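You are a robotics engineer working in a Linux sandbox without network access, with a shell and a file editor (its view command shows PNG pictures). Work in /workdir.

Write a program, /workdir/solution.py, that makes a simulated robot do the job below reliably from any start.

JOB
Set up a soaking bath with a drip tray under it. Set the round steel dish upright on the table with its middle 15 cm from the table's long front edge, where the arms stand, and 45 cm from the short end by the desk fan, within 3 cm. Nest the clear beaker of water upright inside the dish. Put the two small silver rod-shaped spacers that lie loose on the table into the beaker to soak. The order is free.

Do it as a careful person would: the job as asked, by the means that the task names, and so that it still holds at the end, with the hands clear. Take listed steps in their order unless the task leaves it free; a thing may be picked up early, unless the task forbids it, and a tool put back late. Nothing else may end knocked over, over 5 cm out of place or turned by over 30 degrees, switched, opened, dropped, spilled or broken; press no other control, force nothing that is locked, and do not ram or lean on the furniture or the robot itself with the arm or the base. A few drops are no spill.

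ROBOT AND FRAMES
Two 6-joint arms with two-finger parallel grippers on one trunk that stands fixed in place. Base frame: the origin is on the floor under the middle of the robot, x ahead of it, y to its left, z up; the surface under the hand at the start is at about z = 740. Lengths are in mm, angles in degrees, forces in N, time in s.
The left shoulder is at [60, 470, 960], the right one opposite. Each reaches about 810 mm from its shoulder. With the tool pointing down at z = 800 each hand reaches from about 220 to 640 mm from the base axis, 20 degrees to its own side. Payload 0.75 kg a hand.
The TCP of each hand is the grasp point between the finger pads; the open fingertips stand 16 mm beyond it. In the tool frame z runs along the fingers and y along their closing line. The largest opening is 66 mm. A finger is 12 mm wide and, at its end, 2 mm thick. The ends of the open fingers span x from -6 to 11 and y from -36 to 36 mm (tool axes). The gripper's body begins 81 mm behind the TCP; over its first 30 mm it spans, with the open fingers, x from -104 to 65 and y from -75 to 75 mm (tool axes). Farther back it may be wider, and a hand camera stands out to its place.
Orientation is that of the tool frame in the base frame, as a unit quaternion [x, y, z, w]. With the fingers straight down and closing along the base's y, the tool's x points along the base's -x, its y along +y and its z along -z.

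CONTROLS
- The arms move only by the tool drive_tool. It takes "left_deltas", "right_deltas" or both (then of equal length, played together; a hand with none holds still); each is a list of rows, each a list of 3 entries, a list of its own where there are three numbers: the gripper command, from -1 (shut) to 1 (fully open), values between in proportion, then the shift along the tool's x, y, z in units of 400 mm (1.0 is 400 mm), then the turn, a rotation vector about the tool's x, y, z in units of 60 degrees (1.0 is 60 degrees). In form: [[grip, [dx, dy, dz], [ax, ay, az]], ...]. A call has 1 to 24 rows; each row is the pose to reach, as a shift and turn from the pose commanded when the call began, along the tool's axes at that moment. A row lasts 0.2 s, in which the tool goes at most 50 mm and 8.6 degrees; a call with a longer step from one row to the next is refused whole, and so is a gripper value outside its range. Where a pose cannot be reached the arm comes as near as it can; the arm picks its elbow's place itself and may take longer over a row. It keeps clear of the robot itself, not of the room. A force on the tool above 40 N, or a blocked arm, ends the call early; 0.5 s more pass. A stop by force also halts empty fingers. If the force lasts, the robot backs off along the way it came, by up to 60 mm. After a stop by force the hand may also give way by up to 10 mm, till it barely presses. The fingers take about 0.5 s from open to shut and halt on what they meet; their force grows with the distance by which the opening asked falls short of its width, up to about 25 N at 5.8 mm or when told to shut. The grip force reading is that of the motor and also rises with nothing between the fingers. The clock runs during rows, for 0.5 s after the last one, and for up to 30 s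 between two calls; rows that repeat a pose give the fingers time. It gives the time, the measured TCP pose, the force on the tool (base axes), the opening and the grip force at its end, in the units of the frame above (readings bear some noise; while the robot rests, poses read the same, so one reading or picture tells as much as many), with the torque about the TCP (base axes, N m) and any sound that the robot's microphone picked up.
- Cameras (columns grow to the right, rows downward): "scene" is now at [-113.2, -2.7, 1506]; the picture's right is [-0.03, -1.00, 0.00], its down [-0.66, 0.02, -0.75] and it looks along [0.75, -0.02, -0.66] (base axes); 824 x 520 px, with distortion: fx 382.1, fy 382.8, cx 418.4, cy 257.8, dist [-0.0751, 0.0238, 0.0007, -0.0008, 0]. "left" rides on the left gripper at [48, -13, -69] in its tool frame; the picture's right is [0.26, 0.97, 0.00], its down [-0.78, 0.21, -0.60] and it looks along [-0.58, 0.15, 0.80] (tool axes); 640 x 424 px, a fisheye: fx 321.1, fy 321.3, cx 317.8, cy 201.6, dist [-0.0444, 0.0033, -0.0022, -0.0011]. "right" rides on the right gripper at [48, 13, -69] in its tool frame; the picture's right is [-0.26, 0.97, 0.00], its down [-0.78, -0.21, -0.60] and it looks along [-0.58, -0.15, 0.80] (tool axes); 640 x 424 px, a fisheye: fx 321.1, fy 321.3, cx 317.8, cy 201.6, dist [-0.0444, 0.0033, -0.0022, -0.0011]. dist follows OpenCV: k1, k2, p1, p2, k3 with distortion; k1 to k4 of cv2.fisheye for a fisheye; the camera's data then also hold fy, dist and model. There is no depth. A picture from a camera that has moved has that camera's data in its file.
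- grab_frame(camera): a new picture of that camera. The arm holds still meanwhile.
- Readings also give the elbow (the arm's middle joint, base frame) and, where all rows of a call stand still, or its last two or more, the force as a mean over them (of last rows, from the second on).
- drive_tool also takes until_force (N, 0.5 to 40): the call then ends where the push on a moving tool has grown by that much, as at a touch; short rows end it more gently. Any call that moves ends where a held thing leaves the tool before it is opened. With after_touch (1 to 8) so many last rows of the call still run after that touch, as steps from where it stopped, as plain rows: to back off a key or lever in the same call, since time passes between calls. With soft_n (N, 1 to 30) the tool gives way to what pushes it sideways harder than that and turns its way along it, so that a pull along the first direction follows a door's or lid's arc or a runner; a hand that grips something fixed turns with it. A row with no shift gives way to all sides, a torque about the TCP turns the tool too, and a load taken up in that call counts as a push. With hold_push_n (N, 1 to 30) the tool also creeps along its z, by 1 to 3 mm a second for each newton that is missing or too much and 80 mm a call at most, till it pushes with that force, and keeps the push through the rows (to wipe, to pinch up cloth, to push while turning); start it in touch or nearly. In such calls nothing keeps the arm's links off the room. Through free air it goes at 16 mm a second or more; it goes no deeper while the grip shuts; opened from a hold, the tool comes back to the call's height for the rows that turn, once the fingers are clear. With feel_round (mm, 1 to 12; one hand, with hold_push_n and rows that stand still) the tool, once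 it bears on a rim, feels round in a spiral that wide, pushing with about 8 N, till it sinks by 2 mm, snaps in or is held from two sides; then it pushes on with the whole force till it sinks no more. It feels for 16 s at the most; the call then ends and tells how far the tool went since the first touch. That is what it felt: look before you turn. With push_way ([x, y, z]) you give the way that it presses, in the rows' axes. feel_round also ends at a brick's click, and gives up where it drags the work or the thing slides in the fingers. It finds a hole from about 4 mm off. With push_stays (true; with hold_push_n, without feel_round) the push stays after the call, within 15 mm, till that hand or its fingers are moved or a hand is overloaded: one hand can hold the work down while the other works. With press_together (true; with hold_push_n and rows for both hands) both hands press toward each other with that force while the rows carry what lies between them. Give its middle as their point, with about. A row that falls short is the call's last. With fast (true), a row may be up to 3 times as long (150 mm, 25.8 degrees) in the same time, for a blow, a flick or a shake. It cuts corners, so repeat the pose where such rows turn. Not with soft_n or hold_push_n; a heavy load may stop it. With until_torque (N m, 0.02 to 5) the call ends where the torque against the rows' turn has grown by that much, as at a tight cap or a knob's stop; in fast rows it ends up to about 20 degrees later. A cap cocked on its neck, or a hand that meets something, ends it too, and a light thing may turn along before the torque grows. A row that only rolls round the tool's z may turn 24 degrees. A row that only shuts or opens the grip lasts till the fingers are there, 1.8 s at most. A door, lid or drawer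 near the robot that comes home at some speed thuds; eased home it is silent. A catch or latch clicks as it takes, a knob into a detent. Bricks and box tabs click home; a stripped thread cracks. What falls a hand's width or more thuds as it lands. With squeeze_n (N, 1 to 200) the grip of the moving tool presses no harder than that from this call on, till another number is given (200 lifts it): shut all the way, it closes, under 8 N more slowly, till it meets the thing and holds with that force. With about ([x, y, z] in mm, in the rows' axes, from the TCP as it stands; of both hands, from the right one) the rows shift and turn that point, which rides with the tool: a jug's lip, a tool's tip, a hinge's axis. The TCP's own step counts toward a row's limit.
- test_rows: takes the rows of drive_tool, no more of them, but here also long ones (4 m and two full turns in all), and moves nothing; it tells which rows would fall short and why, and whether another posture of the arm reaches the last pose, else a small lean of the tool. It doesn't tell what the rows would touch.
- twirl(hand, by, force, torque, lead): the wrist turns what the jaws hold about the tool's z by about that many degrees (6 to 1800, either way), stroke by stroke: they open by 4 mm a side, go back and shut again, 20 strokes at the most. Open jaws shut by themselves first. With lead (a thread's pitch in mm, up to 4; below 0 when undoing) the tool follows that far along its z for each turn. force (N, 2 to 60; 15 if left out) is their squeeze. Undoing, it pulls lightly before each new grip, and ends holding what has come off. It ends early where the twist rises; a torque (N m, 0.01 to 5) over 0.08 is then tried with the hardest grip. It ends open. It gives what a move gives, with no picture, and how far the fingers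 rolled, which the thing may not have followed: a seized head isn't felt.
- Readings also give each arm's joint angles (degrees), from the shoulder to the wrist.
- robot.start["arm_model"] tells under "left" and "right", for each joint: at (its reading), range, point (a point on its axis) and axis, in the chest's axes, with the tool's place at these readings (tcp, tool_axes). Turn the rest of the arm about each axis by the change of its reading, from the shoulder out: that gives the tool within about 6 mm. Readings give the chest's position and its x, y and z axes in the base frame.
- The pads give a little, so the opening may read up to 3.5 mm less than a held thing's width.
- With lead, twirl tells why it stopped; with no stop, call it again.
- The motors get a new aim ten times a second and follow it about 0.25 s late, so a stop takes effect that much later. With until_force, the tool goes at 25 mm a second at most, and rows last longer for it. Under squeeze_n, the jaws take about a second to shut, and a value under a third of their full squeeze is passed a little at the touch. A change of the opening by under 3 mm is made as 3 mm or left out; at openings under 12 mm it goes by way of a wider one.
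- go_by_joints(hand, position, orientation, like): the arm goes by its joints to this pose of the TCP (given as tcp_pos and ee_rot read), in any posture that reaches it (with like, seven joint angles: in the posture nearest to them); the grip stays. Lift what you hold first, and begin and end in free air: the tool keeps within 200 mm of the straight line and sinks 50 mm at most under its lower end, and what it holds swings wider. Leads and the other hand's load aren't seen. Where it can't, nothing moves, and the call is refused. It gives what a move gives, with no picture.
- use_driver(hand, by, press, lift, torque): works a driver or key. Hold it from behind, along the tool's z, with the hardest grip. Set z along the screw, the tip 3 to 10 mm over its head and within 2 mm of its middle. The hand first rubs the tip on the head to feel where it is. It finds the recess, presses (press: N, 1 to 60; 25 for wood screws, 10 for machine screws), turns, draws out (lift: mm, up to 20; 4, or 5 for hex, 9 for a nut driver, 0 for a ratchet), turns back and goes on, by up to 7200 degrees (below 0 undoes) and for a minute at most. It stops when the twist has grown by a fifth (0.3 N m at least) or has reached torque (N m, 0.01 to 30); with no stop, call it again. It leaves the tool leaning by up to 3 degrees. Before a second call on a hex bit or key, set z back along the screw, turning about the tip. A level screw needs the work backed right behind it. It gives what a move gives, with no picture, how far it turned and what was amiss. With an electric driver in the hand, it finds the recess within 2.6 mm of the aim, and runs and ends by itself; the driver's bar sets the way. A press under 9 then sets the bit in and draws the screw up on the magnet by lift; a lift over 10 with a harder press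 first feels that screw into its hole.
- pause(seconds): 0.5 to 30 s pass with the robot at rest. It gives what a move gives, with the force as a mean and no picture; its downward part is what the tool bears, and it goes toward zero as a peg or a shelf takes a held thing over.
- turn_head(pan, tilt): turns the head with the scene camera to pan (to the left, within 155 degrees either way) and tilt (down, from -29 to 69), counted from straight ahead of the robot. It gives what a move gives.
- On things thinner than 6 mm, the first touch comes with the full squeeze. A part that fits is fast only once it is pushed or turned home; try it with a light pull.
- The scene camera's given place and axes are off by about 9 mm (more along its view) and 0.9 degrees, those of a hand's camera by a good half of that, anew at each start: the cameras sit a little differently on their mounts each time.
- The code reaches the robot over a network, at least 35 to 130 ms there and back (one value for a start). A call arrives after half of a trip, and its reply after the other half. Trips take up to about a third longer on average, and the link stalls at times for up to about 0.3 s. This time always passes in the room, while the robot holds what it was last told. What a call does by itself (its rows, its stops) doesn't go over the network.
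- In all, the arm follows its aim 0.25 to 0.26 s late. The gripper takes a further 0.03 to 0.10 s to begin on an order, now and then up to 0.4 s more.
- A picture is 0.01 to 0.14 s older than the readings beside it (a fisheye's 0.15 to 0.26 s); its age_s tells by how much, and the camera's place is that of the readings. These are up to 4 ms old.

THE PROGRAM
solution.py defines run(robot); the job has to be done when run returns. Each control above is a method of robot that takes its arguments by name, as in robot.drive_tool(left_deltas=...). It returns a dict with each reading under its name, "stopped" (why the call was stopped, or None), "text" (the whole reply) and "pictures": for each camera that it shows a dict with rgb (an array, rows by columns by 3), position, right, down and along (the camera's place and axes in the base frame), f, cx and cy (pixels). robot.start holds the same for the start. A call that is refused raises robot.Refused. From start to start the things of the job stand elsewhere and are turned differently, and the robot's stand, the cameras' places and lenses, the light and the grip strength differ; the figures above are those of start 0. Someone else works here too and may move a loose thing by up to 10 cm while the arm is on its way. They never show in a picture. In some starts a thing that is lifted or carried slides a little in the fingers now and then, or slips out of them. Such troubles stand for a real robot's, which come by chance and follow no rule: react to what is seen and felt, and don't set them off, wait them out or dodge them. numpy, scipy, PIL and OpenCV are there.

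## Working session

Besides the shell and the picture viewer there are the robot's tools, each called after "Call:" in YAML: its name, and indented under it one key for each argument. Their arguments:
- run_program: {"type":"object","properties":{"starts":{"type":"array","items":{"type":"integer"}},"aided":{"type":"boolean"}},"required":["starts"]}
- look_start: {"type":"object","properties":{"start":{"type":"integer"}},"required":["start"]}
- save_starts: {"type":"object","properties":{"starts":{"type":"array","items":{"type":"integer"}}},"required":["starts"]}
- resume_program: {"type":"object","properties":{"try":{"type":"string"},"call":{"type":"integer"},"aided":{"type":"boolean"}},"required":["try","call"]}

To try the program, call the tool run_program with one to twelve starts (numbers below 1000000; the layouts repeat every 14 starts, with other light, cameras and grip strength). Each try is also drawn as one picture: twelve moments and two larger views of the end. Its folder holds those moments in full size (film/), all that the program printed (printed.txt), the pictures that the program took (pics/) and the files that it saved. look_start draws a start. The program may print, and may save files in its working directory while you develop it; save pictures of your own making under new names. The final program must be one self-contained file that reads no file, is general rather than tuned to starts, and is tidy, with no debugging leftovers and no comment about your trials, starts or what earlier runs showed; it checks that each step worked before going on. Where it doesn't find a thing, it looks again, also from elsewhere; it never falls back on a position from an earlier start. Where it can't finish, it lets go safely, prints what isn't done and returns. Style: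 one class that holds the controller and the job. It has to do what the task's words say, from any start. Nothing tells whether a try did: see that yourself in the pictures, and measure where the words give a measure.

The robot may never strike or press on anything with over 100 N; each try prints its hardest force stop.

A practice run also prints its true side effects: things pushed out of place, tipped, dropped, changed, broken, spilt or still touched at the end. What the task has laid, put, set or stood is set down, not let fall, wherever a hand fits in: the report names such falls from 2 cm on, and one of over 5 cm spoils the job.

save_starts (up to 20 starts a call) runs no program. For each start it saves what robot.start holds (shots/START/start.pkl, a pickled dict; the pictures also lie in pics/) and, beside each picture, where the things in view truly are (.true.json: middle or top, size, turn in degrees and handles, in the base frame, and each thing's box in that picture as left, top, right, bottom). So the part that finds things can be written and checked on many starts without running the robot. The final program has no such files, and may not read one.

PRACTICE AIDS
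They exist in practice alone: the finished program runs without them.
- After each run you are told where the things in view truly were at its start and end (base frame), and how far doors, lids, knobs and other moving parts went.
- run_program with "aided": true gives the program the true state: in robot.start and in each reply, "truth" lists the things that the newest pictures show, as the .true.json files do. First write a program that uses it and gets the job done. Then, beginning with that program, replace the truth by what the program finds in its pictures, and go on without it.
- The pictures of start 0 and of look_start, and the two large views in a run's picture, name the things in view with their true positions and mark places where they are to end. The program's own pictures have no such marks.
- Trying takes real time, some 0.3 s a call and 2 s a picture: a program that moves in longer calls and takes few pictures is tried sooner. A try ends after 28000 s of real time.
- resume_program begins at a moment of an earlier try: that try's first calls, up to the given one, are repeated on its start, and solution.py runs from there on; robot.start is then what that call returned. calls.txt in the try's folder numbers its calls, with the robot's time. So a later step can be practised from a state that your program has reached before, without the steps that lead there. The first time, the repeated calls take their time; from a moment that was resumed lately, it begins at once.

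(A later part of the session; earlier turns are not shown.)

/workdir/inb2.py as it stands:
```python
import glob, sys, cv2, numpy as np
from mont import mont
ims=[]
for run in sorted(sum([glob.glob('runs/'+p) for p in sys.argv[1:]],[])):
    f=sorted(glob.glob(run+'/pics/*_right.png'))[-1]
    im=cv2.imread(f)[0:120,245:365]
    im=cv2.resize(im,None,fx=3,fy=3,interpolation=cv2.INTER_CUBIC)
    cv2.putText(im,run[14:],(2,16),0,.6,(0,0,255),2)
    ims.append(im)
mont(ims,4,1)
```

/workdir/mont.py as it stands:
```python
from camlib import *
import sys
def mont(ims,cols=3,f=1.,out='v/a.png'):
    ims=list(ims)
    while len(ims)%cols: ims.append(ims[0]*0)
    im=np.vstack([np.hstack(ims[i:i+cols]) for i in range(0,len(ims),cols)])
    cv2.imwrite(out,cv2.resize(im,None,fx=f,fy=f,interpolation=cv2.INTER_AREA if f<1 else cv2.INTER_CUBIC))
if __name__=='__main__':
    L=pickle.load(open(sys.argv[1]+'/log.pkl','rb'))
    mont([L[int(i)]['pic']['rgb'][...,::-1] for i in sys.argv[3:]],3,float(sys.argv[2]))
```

Call:
run_program:
  starts: [150,160,161,162,163,164,165,166,167,168,169,170]

```text
start 150: the program ran to its end; ended at 247 s after 161 calls; force stops 0; side effects: none; picture: runs/047_start150/film.png
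truly, at the start (base frame, mm): steel parts dish middle [337.0, 126.0, 761.0], turned -172.0 degrees; table front strip top [335.0, -170.0, 740.0], turned -90.0 degrees; lab beaker middle [245.0, -249.0, 787.0], turned 176.0 degrees; 20 mm steel spacer middle [369.0, -170.0, 743.0], turned 13.0 degrees; 20 mm steel spacer middle [455.0, -144.0, 743.0], turned -136.0 degrees; soldering iron middle [581.0, 50.0, 778.0], turned -90.0 degrees; kitchen scale tare button middle [475.0, 245.0, 759.0], slid to -0.0 (shut 0.0, open 2.0); sponge middle [530.0, 155.0, 756.0]; soldering iron cord middle [542.0, -13.0, 748.0]; cell tester button middle [506.0, -250.0, 763.0], slid to -0.0 (shut 0.0, open 2.0); soldering iron rest middle [568.0, 50.0, 761.0], turned -90.0 degrees; green practice board middle [510.0, -120.0, 744.0], turned -84.0 degrees
truly, at the end (base frame, mm): steel parts dish middle [355.0, -36.0, 761.0], turned -175.0 degrees; table front strip top [335.0, -170.0, 740.0], turned -90.0 degrees; lab beaker middle [357.0, -34.0, 801.0], turned 162.0 degrees; kitchen scale tare button middle [475.0, 245.0, 759.0], slid to -0.0 (shut 0.0, open 2.0); green rechargeable cell middle [483.0, -355.0, 747.0], turned -95.0 degrees; cell tester button middle [506.0, -250.0, 763.0], slid to -0.0 (shut 0.0, open 2.0); blue memory card middle [490.0, -440.0, 741.0], turned -98.0 degrees; blue rechargeable cell middle [525.0, -358.0, 747.0], turned -91.0 degrees; orange cell tester middle [535.0, -250.0, 754.0], turned -90.0 degrees; kitchen scale middle [561.0, 300.0, 749.0], turned -90.0 degrees; orange rechargeable cell middle [559.0, -361.0, 747.0], turned -87.0 degrees; sponge middle [530.0, 155.0, 756.0]; black memory card middle [550.0, -440.0, 741.0], turned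 -84.0 degrees; green practice board middle [510.0, -120.0, 744.0], turned -84.0 degrees; desk fan vanes middle [542.0, 638.0, 885.0], turned to 0.0 degrees (shut 0.0, open 180.0); purple rechargeable cell middle [601.0, -364.0, 747.0], turned -83.0 degrees
truly, parts that move: kitchen scale tare button slides from 0 (shut) to 2 (open) mm: -0 at the start, -0 to -0 on the way, -0 at the end; cell tester button slides from 0 (shut) to 2 (open) mm: -0 at the start, -0 to -0 on the way, -0 at the end; desk fan vanes turns from 0 (shut) to 180 (open) degrees: 0 at the start, 0 to 0 on the way, 0 at the end; soldering heat dial turns from 0 (shut) to 200 (open) degrees: 0 at the start, 0 to 0 on the way, 0 at the end; card writer button slides from 0 (shut) to 2 (open) mm: -0 at the start, -0 to -0 on the way, -0 at the end; soldering station switch slides from 0 (shut) to 14 (open) mm: 0 at the start, 0 to 0 on the way, 0 at the end
Done: both spacers in the beaker.
Done: the hands clear.
Done: the dish at its place with the beaker in it.

start 160: the program ran to its end; ended at 382 s after 234 calls; force stops 0; side effects: none; picture: runs/047_start160/film.png
truly, at the start (base frame, mm): steel parts dish middle [381.0, 143.0, 761.0], turned -80.0 degrees; table front strip top [385.0, -170.0, 740.0], turned -90.0 degrees; lab beaker middle [293.0, -244.0, 787.0], turned 91.0 degrees; 20 mm steel spacer middle [362.0, -144.0, 743.0], turned -120.0 degrees; 20 mm steel spacer middle [486.0, -214.0, 743.0], turned 161.0 degrees; cell tester button middle [556.0, -250.0, 763.0], slid to -0.0 (shut 0.0, open 2.0); green rechargeable cell middle [533.0, -355.0, 747.0], turned -95.0 degrees; orange cell tester middle [585.0, -250.0, 754.0], turned -90.0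 degrees; blue rechargeable cell middle [575.0, -358.0, 747.0], turned -91.0 degrees; orange rechargeable cell middle [609.0, -361.0, 747.0], turned -87.0 degrees; blue memory card middle [540.0, -440.0, 741.0], turned -98.0 degrees; green practice board middle [560.0, -120.0, 744.0], turned -84.0 degrees; purple rechargeable cell middle [651.0, -364.0, 747.0], turned -83.0 degrees; black memory card middle [600.0, -440.0, 741.0], turned -84.0 degrees; card writer button middle [742.0, -310.0, 771.0], slid to -0.0 (shut 0.0, open 2.0); soldering iron cord middle [592.0, -13.0, 748.0]
truly, at the end (base frame, mm): steel parts dish middle [397.0, -37.0, 761.0], turned -90.0 degrees; table front strip top [385.0, -170.0, 740.0], turned -90.0 degrees; lab beaker middle [395.0, -34.0, 801.0], turned 103.0 degrees; kitchen scale tare button middle [525.0, 245.0, 759.0], slid to -0.0 (shut 0.0, open 2.0); green rechargeable cell middle [533.0, -355.0, 747.0], turned -95.0 degrees; cell tester button middle [556.0, -250.0, 763.0], slid to -0.0 (shut 0.0, open 2.0); blue memory card middle [540.0, -440.0, 741.0], turned -98.0 degrees; blue rechargeable cell middle [575.0, -358.0, 747.0], turned -91.0 degrees; orange cell tester middle [585.0, -250.0, 754.0], turned -90.0 degrees; orange rechargeable cell middle [609.0, -361.0, 747.0], turned -87.0 degrees; kitchen scale middle [611.0, 300.0, 749.0], turned -90.0 degrees; black memory card middle [600.0, -440.0, 741.0], turned -84.0 degrees; sponge middle [580.0, 155.0, 756.0]
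truly, parts that move: cell tester button slides from 0 (shut) to 2 (open) mm: -0 at the start, -0 to -0 on the way, -0 at the end; card writer button slides from 0 (shut) to 2 (open) mm: -0 at the start, -0 to -0 on the way, -0 at the end; kitchen scale tare button slides from 0 (shut) to 2 (open) mm: -0 at the start, -0 to -0 on the way, -0 at the end; desk fan vanes turns from 0 (shut) to 180 (open) degrees: 0 at the start, 0 to 0 on the way, 0 at the end; soldering heat dial turns from 0 (shut) to 200 (open) degrees: 0 at the start, 0 to 0 on the way, 0 at the end; soldering station switch slides from 0 (shut) to 14 (open) mm: 0 at the start, 0 to 0 on the way, 0 at the end; battery pack switch slides from 0 (shut) to 14 (open) mm: 0 at the start, 0 to 0 on the way, 0 at the end
Mishap: stopped in row 5 (right hand): the held thing left the tool; the commanded pose is now the measured one.
Mishap: the spacer is no longer where it was.
Done: both spacers in the beaker.
Done: the hands clear.
Done: the dish at its place with the beaker in it.

start 161: the program ran to its end; ended at 326 s after 212 calls; force stops 0; side effects: none; picture: runs/047_start161/film.png
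truly, at the start (base frame, mm): steel parts dish middle [400.0, 150.0, 761.0], turned -90.0 degrees; table front strip top [385.0, -170.0, 740.0], turned -90.0 degrees; lab beaker middle [306.0, -216.0, 787.0], turned 5.0 degrees; 20 mm steel spacer middle [394.0, -122.0, 743.0], turned -19.0 degrees; 20 mm steel spacer middle [489.0, -200.0, 743.0], turned 14.0 degrees; cell tester button middle [556.0, -250.0, 763.0], slid to -0.0 (shut 0.0, open 2.0); green rechargeable cell middle [533.0, -355.0, 747.0], turned -95.0 degrees; orange cell tester middle [585.0, -250.0, 754.0], turned -90.0 degrees; green practice board middle [560.0, -120.0, 744.0], turned -84.0 degrees; blue rechargeable cell middle [575.0, -358.0, 747.0], turned -91.0 degrees; blue memory card middle [540.0, -440.0, 741.0], turned -98.0 degrees; orange rechargeable cell middle [609.0, -361.0, 747.0], turned -87.0 degrees; soldering iron middle [631.0, 50.0, 778.0], turned -90.0 degrees; kitchen scale tare button middle [525.0, 245.0, 759.0], slid to -0.0 (shut 0.0, open 2.0); sponge middle [580.0, 155.0, 756.0]; soldering iron cord middle [592.0, -13.0, 748.0]
truly, at the end (base frame, mm): steel parts dish middle [400.0, -39.0, 761.0], turned -95.0 degrees; table front strip top [385.0, -170.0, 740.0], turned -90.0 degrees; lab beaker middle [396.0, -40.0, 801.0], turned 5.0 degrees; kitchen scale tare button middle [525.0, 245.0, 759.0], slid to -0.0 (shut 0.0, open 2.0); green rechargeable cell middle [533.0, -355.0, 747.0], turned -95.0 degrees; cell tester button middle [556.0, -250.0, 763.0], slid to -0.0 (shut 0.0, open 2.0); blue memory card middle [540.0, -440.0, 741.0], turned -98.0 degrees; blue rechargeable cell middle [575.0, -358.0, 747.0], turned -91.0 degrees; orange cell tester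 middle [585.0, -250.0, 754.0], turned -90.0 degrees; orange rechargeable cell middle [609.0, -361.0, 747.0], turned -87.0 degrees; kitchen scale middle [611.0, 300.0, 749.0], turned -90.0 degrees; black memory card middle [600.0, -440.0, 741.0], turned -84.0 degrees; sponge middle [580.0, 155.0, 756.0]
truly, parts that move: cell tester button slides from 0 (shut) to 2 (open) mm: -0 at the start, -0 to -0 on the way, -0 at the end; kitchen scale tare button slides from 0 (shut) to 2 (open) mm: -0 at the start, -0 to -0 on the way, -0 at the end; desk fan vanes turns from 0 (shut) to 180 (open) degrees: 0 at the start, 0 to 0 on the way, 0 at the end; desk fan speed dial turns from 0 (shut) to 120 (open) degrees: 0 at the start, 0 to 0 on the way, 0 at the end; soldering heat dial turns from 0 (shut) to 200 (open) degrees: 0 at the start, 0 to 0 on the way, 0 at the end; soldering station switch slides from 0 (shut) to 14 (open) mm: 0 at the start, 0 to 0 on the way, 0 at the end; card writer button slides from 0 (shut) to 2 (open) mm: -0 at the start, -0 to -0 on the way, -0 at the end
Mishap: the spacer is not held as it should be.
Done: both spacers in the beaker.
Done: the hands clear.
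Done: the dish at its place with the beaker in it.

start 162: the program ran to its end; ended at 299 s after 186 calls; force stops 0; side effects: none; picture: runs/047_start162/film.png
truly, at the start (base frame, mm): steel parts dish middle [408.0, 158.0, 761.0], turned 87.0 degrees; table front strip top [385.0, -220.0, 740.0], turned -90.0 degrees; lab beaker middle [420.0, -333.0, 787.0], turned -56.0 degrees; 20 mm steel spacer middle [375.0, -185.0, 743.0], turned -129.0 degrees; 20 mm steel spacer middle [440.0, -217.0, 743.0], turned 50.0 degrees; soldering iron middle [631.0, 0.0, 778.0], turned -90.0 degrees; kitchen scale tare button middle [525.0, 195.0, 759.0], slid to -0.0 (shut 0.0, open 2.0); sponge middle [580.0, 105.0, 756.0]; soldering iron cord middle [592.0, -63.0, 748.0]; soldering iron rest middle [618.0, 0.0, 761.0], turned -90.0 degrees; green practice board middle [560.0, -170.0, 744.0], turned -84.0 degrees; kitchen scale middle [611.0, 250.0, 749.0], turned -90.0 degrees
truly, at the end (base frame, mm): steel parts dish middle [401.0, -91.0, 761.0], turned 84.0 degrees; table front strip top [385.0, -220.0, 740.0], turned -90.0 degrees; lab beaker middle [399.0, -90.0, 801.0], turned -57.0 degrees; green rechargeable cell middle [533.0, -405.0, 747.0], turned -95.0 degrees; cell tester button middle [556.0, -300.0, 763.0], slid to -0.0 (shut 0.0, open 2.0); kitchen scale tare button middle [525.0, 195.0, 759.0], slid to -0.0 (shut 0.0, open 2.0); orange cell tester middle [585.0, -300.0, 754.0], turned -90.0 degrees; blue rechargeable cell middle [575.0, -408.0, 747.0], turned -91.0 degrees; blue memory card middle [540.0, -490.0, 741.0], turned -98.0 degrees; green practice board middle [560.0, -170.0, 744.0], turned -84.0 degrees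; desk fan vanes middle [592.0, 588.0, 885.0], turned to 0.0 degrees (shut 0.0, open 180.0); kitchen scale middle [611.0, 250.0, 749.0], turned -90.0 degrees; orange rechargeable cell middle [609.0, -411.0, 747.0], turned -87.0 degrees
truly, parts that move: kitchen scale tare button slides from 0 (shut) to 2 (open) mm: -0 at the start, -0 to -0 on the way, -0 at the end; cell tester button slides from 0 (shut) to 2 (open) mm: -0 at the start, -0 to -0 on the way, -0 at the end; desk fan vanes turns from 0 (shut) to 180 (open) degrees: 0 at the start, 0 to 0 on the way, 0 at the end; desk fan speed dial turns from 0 (shut) to 120 (open) degrees: 0 at the start, 0 to 0 on the way, 0 at the end; soldering station switch slides from 0 (shut) to 14 (open) mm: 0 at the start, 0 to 0 on the way, 0 at the end; soldering heat dial turns from 0 (shut) to 200 (open) degrees: 0 at the start, 0 to 0 on the way, 0 at the end; card writer button slides from 0 (shut) to 2 (open) mm: -0 at the start, -0 to -0 on the way, -0 at the end
Done: both spacers in the beaker.
Done: the hands clear.
Done: the dish at its place with the beaker in it.

start 163: the program ran to its end; ended at 363 s after 230 calls; force stops 0; side effects: none; picture: runs/047_start163/film.png
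truly, at the start (base frame, mm): steel parts dish middle [400.0, 150.0, 761.0], turned -90.0 degrees; table front strip top [385.0, -170.0, 740.0], turned -90.0 degrees; lab beaker middle [404.0, -186.0, 787.0], turned -138.0 degrees; 20 mm steel spacer middle [469.0, -310.0, 743.0], turned -160.0 degrees; 20 mm steel spacer middle [499.0, -123.0, 743.0], turned -128.0 degrees; soldering iron middle [631.0, 50.0, 778.0], turned -90.0 degrees; cell tester button middle [556.0, -250.0, 763.0], slid to -0.0 (shut 0.0, open 2.0); sponge middle [580.0, 155.0, 756.0]; kitchen scale tare button middle [525.0, 245.0, 759.0], slid to -0.0 (shut 0.0, open 2.0); soldering iron cord middle [592.0, -13.0, 748.0]; green practice board middle [560.0, -120.0, 744.0], turned -84.0 degrees; orange cell tester middle [585.0, -250.0, 754.0], turned -90.0 degrees; green rechargeable cell middle [533.0, -355.0, 747.0], turned -95.0 degrees; soldering iron rest middle [618.0, 50.0, 761.0], turned -90.0 degrees; blue rechargeable cell middle [575.0, -358.0, 747.0], turned -91.0 degrees; orange rechargeable cell middle [609.0, -361.0, 747.0], turned -87.0 degrees
truly, at the end (base frame, mm): steel parts dish middle [400.0, -38.0, 761.0], turned -94.0 degrees; table front strip top [385.0, -170.0, 740.0], turned -90.0 degrees; lab beaker middle [401.0, -36.0, 801.0], turned -125.0 degrees; kitchen scale tare button middle [525.0, 245.0, 759.0], slid to -0.0 (shut 0.0, open 2.0); green rechargeable cell middle [533.0, -355.0, 747.0], turned -95.0 degrees; cell tester button middle [556.0, -250.0, 763.0], slid to -0.0 (shut 0.0, open 2.0); blue memory card middle [540.0, -440.0, 741.0], turned -98.0 degrees; blue rechargeable cell middle [575.0, -358.0, 747.0], turned -91.0 degrees; orange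 cell tester middle [585.0, -250.0, 754.0], turned -90.0 degrees; kitchen scale middle [611.0, 300.0, 749.0], turned -90.0 degrees; orange rechargeable cell middle [609.0, -361.0, 747.0], turned -87.0 degrees; sponge middle [580.0, 155.0, 756.0]; black memory card middle [600.0, -440.0, 741.0], turned -84.0 degrees
truly, parts that move: cell tester button slides from 0 (shut) to 2 (open) mm: -0 at the start, -0 to -0 on the way, -0 at the end; kitchen scale tare button slides from 0 (shut) to 2 (open) mm: -0 at the start, -0 to -0 on the way, -0 at the end; desk fan vanes turns from 0 (shut) to 180 (open) degrees: 0 at the start, 0 to 0 on the way, 0 at the end; desk fan speed dial turns from 0 (shut) to 120 (open) degrees: 0 at the start, 0 to 0 on the way, 0 at the end; soldering heat dial turns from 0 (shut) to 200 (open) degrees: 0 at the start, 0 to 0 on the way, 0 at the end; card writer button slides from 0 (shut) to 2 (open) mm: -0 at the start, -0 to -0 on the way, -0 at the end; soldering station switch slides from 0 (shut) to 14 (open) mm: 0 at the start, 0 to 0 on the way, 0 at the end; cell charger lid turns from 0 (shut) to 110 (open) degrees: -0 at the start, -0 to -0 on the way, -0 at the end
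Mishap: the spacer is no longer where it was.
Done: both spacers in the beaker.
Done: the hands clear.
Done: the dish at its place with the beaker in it.

start 164: the program ran to its end; ended at 275 s after 178 calls; force stops 0; side effects: none; picture: runs/047_start164/film.png
truly, at the start (base frame, mm): steel parts dish middle [337.0, 126.0, 761.0], turned -172.0 degrees; table front strip top [335.0, -170.0, 740.0], turned -90.0 degrees; lab beaker middle [245.0, -249.0, 787.0], turned 176.0 degrees; 20 mm steel spacer middle [369.0, -170.0, 743.0], turned 13.0 degrees; 20 mm steel spacer middle [455.0, -144.0, 743.0], turned -136.0 degrees; cell tester button middle [506.0, -250.0, 763.0], slid to -0.0 (shut 0.0, open 2.0); soldering iron middle [581.0, 50.0, 778.0], turned -90.0 degrees; green rechargeable cell middle [483.0, -355.0, 747.0], turned -95.0 degrees; kitchen scale tare button middle [475.0, 245.0, 759.0], slid to -0.0 (shut 0.0, open 2.0); sponge middle [530.0, 155.0, 756.0]; blue rechargeable cell middle [525.0, -358.0, 747.0], turned -91.0 degrees; soldering iron cord middle [542.0, -13.0, 748.0]; orange cell tester middle [535.0, -250.0, 754.0], turned -90.0 degrees; blue memory card middle [490.0, -440.0, 741.0], turned -98.0 degrees; soldering iron rest middle [568.0, 50.0, 761.0], turned -90.0 degrees; orange rechargeable cell middle [559.0, -361.0, 747.0], turned -87.0 degrees
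truly, at the end (base frame, mm): steel parts dish middle [364.0, -35.0, 761.0], turned -175.0 degrees; table front strip top [335.0, -170.0, 740.0], turned -90.0 degrees; lab beaker middle [366.0, -33.0, 801.0], turned 174.0 degrees; kitchen scale tare button middle [475.0, 245.0, 759.0], slid to -0.0 (shut 0.0, open 2.0); green rechargeable cell middle [483.0, -355.0, 747.0], turned -95.0 degrees; cell tester button middle [506.0, -250.0, 763.0], slid to -0.0 (shut 0.0, open 2.0); blue memory card middle [490.0, -440.0, 741.0], turned -98.0 degrees; blue rechargeable cell middle [525.0, -358.0, 747.0], turned -91.0 degrees; orange cell tester middle [535.0, -250.0, 754.0], turned -90.0 degrees; kitchen scale middle [561.0, 300.0, 749.0], turned -90.0 degrees; orange rechargeable cell middle [559.0, -361.0, 747.0], turned -87.0 degrees; sponge middle [530.0, 155.0, 756.0]; black memory card middle [550.0, -440.0, 741.0], turned -84.0 degrees; green practice board middle [510.0, -120.0, 744.0], turned -84.0 degrees; desk fan vanes middle [542.0, 638.0, 885.0], turned to 0.0 degrees (shut 0.0, open 180.0); purple rechargeable cell middle [601.0, -364.0, 747.0], turned -83.0 degrees
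truly, parts that move: cell tester button slides from 0 (shut) to 2 (open) mm: -0 at the start, -0 to -0 on the way, -0 at the end; kitchen scale tare button slides from 0 (shut) to 2 (open) mm: -0 at the start, -0 to -0 on the way, -0 at the end; desk fan vanes turns from 0 (shut) to 180 (open) degrees: 0 at the start, 0 to 0 on the way, 0 at the end; soldering heat dial turns from 0 (shut) to 200 (open) degrees: 0 at the start, 0 to 0 on the way, 0 at the end; card writer button slides from 0 (shut) to 2 (open) mm: -0 at the start, -0 to -0 on the way, -0 at the end; soldering station switch slides from 0 (shut) to 14 (open) mm: 0 at the start, 0 to 0 on the way, 0 at the end
Mishap: the dish is no longer seen where it was.
Done: both spacers in the beaker.
Done: the hands clear.
Done: the dish at its place with the beaker in it.

start 165: the program ran to its end; ended at 314 s after 187 calls; force stops 0; side effects: none; picture: runs/047_start165/film.png
truly, at the start (base frame, mm): steel parts dish middle [450.0, 200.0, 761.0], turned -90.0 degrees; table front strip top [435.0, -120.0, 740.0], turned -90.0 degrees; lab beaker middle [497.0, -258.0, 787.0], turned 86.0 degrees; 20 mm steel spacer middle [458.0, -174.0, 743.0], turned 52.0 degrees; cell tester button middle [606.0, -200.0, 763.0], slid to -0.0 (shut 0.0, open 2.0); green practice board middle [610.0, -70.0, 744.0], turned -84.0 degrees; orange cell tester middle [635.0, -200.0, 754.0], turned -90.0 degrees
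truly, at the end (base frame, mm): steel parts dish middle [455.0, 19.0, 761.0], turned -88.0 degrees; table front strip top [435.0, -120.0, 740.0], turned -90.0 degrees; lab beaker middle [457.0, 22.0, 801.0], turned 85.0 degrees; kitchen scale tare button middle [575.0, 295.0, 759.0], slid to -0.0 (shut 0.0, open 2.0); green rechargeable cell middle [583.0, -305.0, 747.0], turned -95.0 degrees; blue memory card middle [590.0, -390.0, 741.0], turned -98.0 degrees
truly, parts that move: cell tester button slides from 0 (shut) to 2 (open) mm: -0 at the start, -0 to -0 on the way, -0 at the end; kitchen scale tare button slides from 0 (shut) to 2 (open) mm: -0 at the start, -0 to -0 on the way, -0 at the end; desk fan vanes turns from 0 (shut) to 180 (open) degrees: 0 at the start, 0 to 0 on the way, 0 at the end; soldering heat dial turns from 0 (shut) to 200 (open) degrees: 0 at the start, 0 to 0 on the way, 0 at the end; card writer button slides from 0 (shut) to 2 (open) mm: -0 at the start, -0 to -0 on the way, -0 at the end; battery pack switch slides from 0 (shut) to 14 (open) mm: 0 at the start, 0 to 0 on the way, 0 at the end; soldering station switch slides from 0 (shut) to 14 (open) mm: 0 at the start, 0 to 0 on the way, 0 at the end; motor wheel turns from 0 (shut) to 360 (open) degrees: -0 at the start, -0 to -0 on the way, -0 at the end
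Done: both spacers in the beaker.
Done: the hands clear.
Done: the dish at its place with the beaker in it.

start 166: the program ran to its end; ended at 265 s after 169 calls; force stops 0; side effects: none; picture: runs/047_start166/film.png
truly, at the start (base frame, mm): steel parts dish middle [341.0, 222.0, 761.0], turned -92.0 degrees; table front strip top [335.0, -170.0, 740.0], turned -90.0 degrees; lab beaker middle [398.0, -319.0, 787.0], turned 157.0 degrees; 20 mm steel spacer middle [386.0, -140.0, 743.0], turned -82.0 degrees; 20 mm steel spacer middle [452.0, -181.0, 743.0], turned 135.0 degrees; cell tester button middle [506.0, -250.0, 763.0], slid to -0.0 (shut 0.0, open 2.0); orange cell tester middle [535.0, -250.0, 754.0], turned -90.0 degrees; green practice board middle [510.0, -120.0, 744.0], turned -84.0 degrees; green rechargeable cell middle [483.0, -355.0, 747.0], turned -95.0 degrees; blue rechargeable cell middle [525.0, -358.0, 747.0], turned -91.0 degrees; orange rechargeable cell middle [559.0, -361.0, 747.0], turned -87.0 degrees; soldering iron cord middle [542.0, -13.0, 748.0]; blue memory card middle [490.0, -440.0, 741.0], turned -98.0 degrees; purple rechargeable cell middle [601.0, -364.0, 747.0], turned -83.0 degrees; soldering iron middle [581.0, 50.0, 778.0], turned -90.0 degrees; kitchen scale tare button middle [475.0, 245.0, 759.0], slid to -0.0 (shut 0.0, open 2.0)
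truly, at the end (base frame, mm): steel parts dish middle [364.0, -30.0, 761.0], turned -99.0 degrees; table front strip top [335.0, -170.0, 740.0], turned -90.0 degrees; lab beaker middle [367.0, -28.0, 801.0], turned 159.0 degrees; kitchen scale tare button middle [475.0, 245.0, 759.0], slid to -0.0 (shut 0.0, open 2.0); green rechargeable cell middle [483.0, -355.0, 747.0], turned -95.0 degrees; cell tester button middle [506.0, -250.0, 763.0], slid to -0.0 (shut 0.0, open 2.0); blue memory card middle [490.0, -440.0, 741.0], turned -98.0 degrees; blue rechargeable cell middle [525.0, -358.0, 747.0], turned -91.0 degrees; orange cell tester middle [535.0, -250.0, 754.0], turned -90.0 degrees; kitchen scale middle [561.0, 300.0, 749.0], turned -90.0 degrees; orange rechargeable cell middle [559.0, -361.0, 747.0], turned -87.0 degrees; sponge middle [530.0, 155.0, 756.0]; black memory card middle [550.0, -440.0, 741.0], turned -84.0 degrees; green practice board middle [510.0, -120.0, 744.0], turned -84.0 degrees; purple rechargeable cell middle [601.0, -364.0, 747.0], turned -83.0 degrees; desk fan vanes middle [542.0, 638.0, 885.0], turned to 0.0 degrees (shut 0.0, open 180.0)
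truly, parts that move: cell tester button slides from 0 (shut) to 2 (open) mm: -0 at the start, -0 to -0 on the way, -0 at the end; kitchen scale tare button slides from 0 (shut) to 2 (open) mm: -0 at the start, -0 to -0 on the way, -0 at the end; desk fan vanes turns from 0 (shut) to 180 (open) degrees: 0 at the start, 0 to 0 on the way, 0 at the end; soldering heat dial turns from 0 (shut) to 200 (open) degrees: 0 at the start, 0 to 0 on the way, 0 at the end; soldering station switch slides from 0 (shut) to 14 (open) mm: 0 at the start, 0 to 0 on the way, 0 at the end; card writer button slides from 0 (shut) to 2 (open) mm: -0 at the start, -0 to -0 on the way, -0 at the end; battery pack switch slides from 0 (shut) to 14 (open) mm: 0 at the start, 0 to 0 on the way, 0 at the end; cell charger lid turns from 0 (shut) to 110 (open) degrees: -0 at the start, -0 to -0 on the way, -0 at the end
Mishap: the dish is no longer seen where it was.
Done: both spacers in the beaker.
Done: the hands clear.
Done: the dish at its place with the beaker in it.

start 167: the program ran to its end; ended at 272 s after 164 calls; force stops 0; side effects: none; picture: runs/047_start167/film.png
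truly, at the start (base frame, mm): steel parts dish middle [338.0, 89.0, 761.0], turned 83.0 degrees; table front strip top [335.0, -170.0, 740.0], turned -90.0 degrees; lab beaker middle [286.0, -257.0, 787.0], turned 0.0 degrees; 20 mm steel spacer middle [432.0, -224.0, 743.0], turned 88.0 degrees; 20 mm steel spacer middle [455.0, -86.0, 743.0], turned -146.0 degrees; soldering iron middle [581.0, 50.0, 778.0], turned -90.0 degrees; sponge middle [530.0, 155.0, 756.0]; soldering iron cord middle [542.0, -13.0, 748.0]; kitchen scale tare button middle [475.0, 245.0, 759.0], slid to -0.0 (shut 0.0, open 2.0); soldering iron rest middle [568.0, 50.0, 761.0], turned -90.0 degrees; cell tester button middle [506.0, -250.0, 763.0], slid to -0.0 (shut 0.0, open 2.0); green rechargeable cell middle [483.0, -355.0, 747.0], turned -95.0 degrees; green practice board middle [510.0, -120.0, 744.0], turned -84.0 degrees; orange cell tester middle [535.0, -250.0, 754.0], turned -90.0 degrees; blue rechargeable cell middle [525.0, -358.0, 747.0], turned -91.0 degrees; blue memory card middle [490.0, -440.0, 741.0], turned -98.0 degrees
truly, at the end (base frame, mm): steel parts dish middle [363.0, -39.0, 761.0], turned 82.0 degrees; table front strip top [335.0, -170.0, 740.0], turned -90.0 degrees; lab beaker middle [361.0, -35.0, 801.0], turned 6.0 degrees; kitchen scale tare button middle [475.0, 245.0, 759.0], slid to -0.0 (shut 0.0, open 2.0); green rechargeable cell middle [483.0, -355.0, 747.0], turned -95.0 degrees; cell tester button middle [506.0, -250.0, 763.0], slid to -0.0 (shut 0.0, open 2.0); blue memory card middle [490.0, -440.0, 741.0], turned -98.0 degrees; blue rechargeable cell middle [525.0, -358.0, 747.0], turned -91.0 degrees; orange cell tester middle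 [535.0, -250.0, 754.0], turned -90.0 degrees; kitchen scale middle [561.0, 300.0, 749.0], turned -90.0 degrees; orange rechargeable cell middle [559.0, -361.0, 747.0], turned -87.0 degrees; sponge middle [530.0, 155.0, 756.0]; black memory card middle [550.0, -440.0, 741.0], turned -84.0 degrees; green practice board middle [510.0, -120.0, 744.0], turned -84.0 degrees; desk fan vanes middle [542.0, 638.0, 885.0], turned to 0.0 degrees (shut 0.0, open 180.0); purple rechargeable cell middle [601.0, -364.0, 747.0], turned -83.0 degrees
truly, parts that move: kitchen scale tare button slides from 0 (shut) to 2 (open) mm: -0 at the start, -0 to -0 on the way, -0 at the end; cell tester button slides from 0 (shut) to 2 (open) mm: -0 at the start, -0 to -0 on the way, -0 at the end; desk fan vanes turns from 0 (shut) to 180 (open) degrees: 0 at the start, 0 to 0 on the way, 0 at the end; soldering heat dial turns from 0 (shut) to 200 (open) degrees: 0 at the start, 0 to 0 on the way, 0 at the end; card writer button slides from 0 (shut) to 2 (open) mm: -0 at the start, -0 to -0 on the way, -0 at the end; soldering station switch slides from 0 (shut) to 14 (open) mm: 0 at the start, 0 to 0 on the way, 0 at the end; cell charger lid turns from 0 (shut) to 110 (open) degrees: -0 at the start, -0 to -0 on the way, -0 at the end
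Done: both spacers in the beaker.
Done: the hands clear.
Done: the dish at its place with the beaker in it.

start 168: the program ran to its end; ended at 307 s after 191 calls; force stops 0; side effects: none; picture: runs/047_start168/film.png
truly, at the start (base frame, mm): steel parts dish middle [437.0, 204.0, 761.0], turned -9.0 degrees; table front strip top [435.0, -170.0, 740.0], turned -90.0 degrees; lab beaker middle [437.0, -202.0, 787.0], turned -122.0 degrees; 20 mm steel spacer middle [515.0, -264.0, 743.0], turned -10.0 degrees; 20 mm steel spacer middle [512.0, -139.0, 743.0], turned 180.0 degrees; cell tester button middle [606.0, -250.0, 763.0], slid to -0.0 (shut 0.0, open 2.0); green rechargeable cell middle [583.0, -355.0, 747.0], turned -95.0 degrees; orange cell tester middle [635.0, -250.0, 754.0], turned -90.0 degrees; green practice board middle [610.0, -120.0, 744.0], turned -84.0 degrees; blue rechargeable cell middle [625.0, -358.0, 747.0], turned -91.0 degrees
truly, at the end (base frame, mm): steel parts dish middle [442.0, -47.0, 761.0], turned -14.0 degrees; table front strip top [435.0, -170.0, 740.0], turned -90.0 degrees; lab beaker middle [442.0, -47.0, 801.0], turned -118.0 degrees; kitchen scale tare button middle [575.0, 245.0, 759.0], slid to -0.0 (shut 0.0, open 2.0); green rechargeable cell middle [583.0, -355.0, 747.0], turned -95.0 degrees; cell tester button middle [606.0, -250.0, 763.0], slid to -0.0 (shut 0.0, open 2.0); blue memory card middle [590.0, -440.0, 741.0], turned -98.0 degrees
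truly, parts that move: cell tester button slides from 0 (shut) to 2 (open) mm: -0 at the start, -0 to -0 on the way, -0 at the end; kitchen scale tare button slides from 0 (shut) to 2 (open) mm: -0 at the start, -0 to -0 on the way, -0 at the end; desk fan vanes turns from 0 (shut) to 180 (open) degrees: 0 at the start, 0 to 0 on the way, 0 at the end; desk fan speed dial turns from 0 (shut) to 120 (open) degrees: 0 at the start, 0 to 0 on the way, 0 at the end; soldering heat dial turns from 0 (shut) to 200 (open) degrees: 0 at the start, 0 to 0 on the way, 0 at the end; soldering station switch slides from 0 (shut) to 14 (open) mm: 0 at the start, 0 to 0 on the way, 0 at the end; card writer button slides from 0 (shut) to 2 (open) mm: -0 at the start, -0 to -0 on the way, -0 at the end; battery pack switch slides from 0 (shut) to 14 (open) mm: 0 at the start, 0 to 0 on the way, 0 at the end
Done: both spacers in the beaker.
Done: the hands clear.
Done: the dish at its place with the beaker in it.

start 169: the program ran to its end; ended at 259 s after 165 calls; force stops 0; side effects: none; picture: runs/047_start169/film.png
truly, at the start (base frame, mm): steel parts dish middle [390.0, 187.0, 761.0], turned 2.0 degrees; table front strip top [385.0, -170.0, 740.0], turned -90.0 degrees; lab beaker middle [356.0, -259.0, 787.0], turned 121.0 degrees; 20 mm steel spacer middle [492.0, -279.0, 743.0], turned 148.0 degrees; 20 mm steel spacer middle [466.0, -138.0, 743.0], turned 175.0 degrees; kitchen scale tare button middle [525.0, 245.0, 759.0], slid to -0.0 (shut 0.0, open 2.0); cell tester button middle [556.0, -250.0, 763.0], slid to -0.0 (shut 0.0, open 2.0); soldering iron middle [631.0, 50.0, 778.0], turned -90.0 degrees; sponge middle [580.0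, 155.0, 756.0]; green practice board middle [560.0, -120.0, 744.0], turned -84.0 degrees
truly, at the end (base frame, mm): steel parts dish middle [412.0, -28.0, 761.0], turned 5.0 degrees; table front strip top [385.0, -170.0, 740.0], turned -90.0 degrees; lab beaker middle [413.0, -26.0, 801.0], turned 124.0 degrees; kitchen scale tare button middle [525.0, 245.0, 759.0], slid to -0.0 (shut 0.0, open 2.0); green rechargeable cell middle [533.0, -355.0, 747.0], turned -95.0 degrees; cell tester button middle [556.0, -250.0, 763.0], slid to -0.0 (shut 0.0, open 2.0); blue memory card middle [540.0, -440.0, 741.0], turned -98.0 degrees; blue rechargeable cell middle [575.0, -358.0, 747.0], turned -91.0 degrees; orange cell tester middle [585.0, -250.0, 754.0], turned -90.0 degrees; kitchen scale middle [611.0, 300.0, 749.0], turned -90.0 degrees; orange rechargeable cell middle [609.0, -361.0, 747.0], turned -87.0 degrees; sponge middle [580.0, 155.0, 756.0]
truly, parts that move: kitchen scale tare button slides from 0 (shut) to 2 (open) mm: -0 at the start, -0 to -0 on the way, -0 at the end; cell tester button slides from 0 (shut) to 2 (open) mm: -0 at the start, -0 to -0 on the way, -0 at the end; desk fan vanes turns from 0 (shut) to 180 (open) degrees: 0 at the start, 0 to 0 on the way, 0 at the end; desk fan speed dial turns from 0 (shut) to 120 (open) degrees: 0 at the start, 0 to 0 on the way, 0 at the end; soldering heat dial turns from 0 (shut) to 200 (open) degrees: 0 at the start, 0 to 0 on the way, 0 at the end; soldering station switch slides from 0 (shut) to 14 (open) mm: 0 at the start, 0 to 0 on the way, 0 at the end; card writer button slides from 0 (shut) to 2 (open) mm: -0 at the start, -0 to -0 on the way, -0 at the end
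Done: both spacers in the beaker.
Done: the hands clear.
Done: the dish at its place with the beaker in it.

start 170: the program ran to its end; ended at 302 s after 186 calls; force stops 0; side effects: none; picture: runs/047_start170/film.png
truly, at the start (base frame, mm): steel parts dish middle [350.0, 150.0, 761.0], turned -90.0 degrees; table front strip top [335.0, -170.0, 740.0], turned -90.0 degrees; lab beaker middle [381.0, -277.0, 787.0], turned -110.0 degrees; 20 mm steel spacer middle [309.0, -211.0, 743.0], turned -92.0 degrees; 20 mm steel spacer middle [353.0, -127.0, 743.0], turned 74.0 degrees; soldering iron middle [581.0, 50.0, 778.0], turned -90.0 degrees; soldering iron cord middle [542.0, -13.0, 748.0]; sponge middle [530.0, 155.0, 756.0]; green practice board middle [510.0, -120.0, 744.0], turned -84.0 degrees; kitchen scale tare button middle [475.0, 245.0, 759.0], slid to -0.0 (shut 0.0, open 2.0); soldering iron rest middle [568.0, 50.0, 761.0], turned -90.0 degrees; cell tester button middle [506.0, -250.0, 763.0], slid to -0.0 (shut 0.0, open 2.0)
truly, at the end (base frame, mm): steel parts dish middle [356.0, -39.0, 761.0], turned -98.0 degrees; table front strip top [335.0, -170.0, 740.0], turned -90.0 degrees; lab beaker middle [358.0, -36.0, 801.0], turned -108.0 degrees; kitchen scale tare button middle [475.0, 245.0, 759.0], slid to -0.0 (shut 0.0, open 2.0); green rechargeable cell middle [483.0, -355.0, 747.0], turned -95.0 degrees; cell tester button middle [506.0, -250.0, 763.0], slid to -0.0 (shut 0.0, open 2.0); blue memory card middle [490.0, -440.0, 741.0], turned -98.0 degrees; blue rechargeable cell middle [525.0, -358.0, 747.0], turned -91.0 degrees; orange cell tester middle [535.0, -250.0, 754.0], turned -90.0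 degrees; kitchen scale middle [561.0, 300.0, 749.0], turned -90.0 degrees; orange rechargeable cell middle [559.0, -361.0, 747.0], turned -87.0 degrees; sponge middle [530.0, 155.0, 756.0]; black memory card middle [550.0, -440.0, 741.0], turned -84.0 degrees; green practice board middle [510.0, -120.0, 744.0], turned -84.0 degrees; purple rechargeable cell middle [601.0, -364.0, 747.0], turned -83.0 degrees; desk fan vanes middle [542.0, 638.0, 885.0], turned to 0.0 degrees (shut 0.0, open 180.0)
truly, parts that move: kitchen scale tare button slides from 0 (shut) to 2 (open) mm: -0 at the start, -0 to -0 on the way, -0 at the end; cell tester button slides from 0 (shut) to 2 (open) mm: -0 at the start, -0 to -0 on the way, -0 at the end; desk fan vanes turns from 0 (shut) to 180 (open) degrees: 0 at the start, 0 to 0 on the way, 0 at the end; soldering heat dial turns from 0 (shut) to 200 (open) degrees: 0 at the start, 0 to 0 on the way, 0 at the end; card writer button slides from 0 (shut) to 2 (open) mm: -0 at the start, -0 to -0 on the way, -0 at the end; soldering station switch slides from 0 (shut) to 14 (open) mm: 0 at the start, 0 to 0 on the way, 0 at the end; battery pack switch slides from 0 (shut) to 14 (open) mm: 0 at the start, 0 to 0 on the way, 0 at the end
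Done: both spacers in the beaker.
Done: the hands clear.
Done: the dish at its place with the beaker in it.
```

```bash
cd /workdir && cp solution.py good_047.py && python3 inb2.py '047_*'
```

```text
(no output)
```

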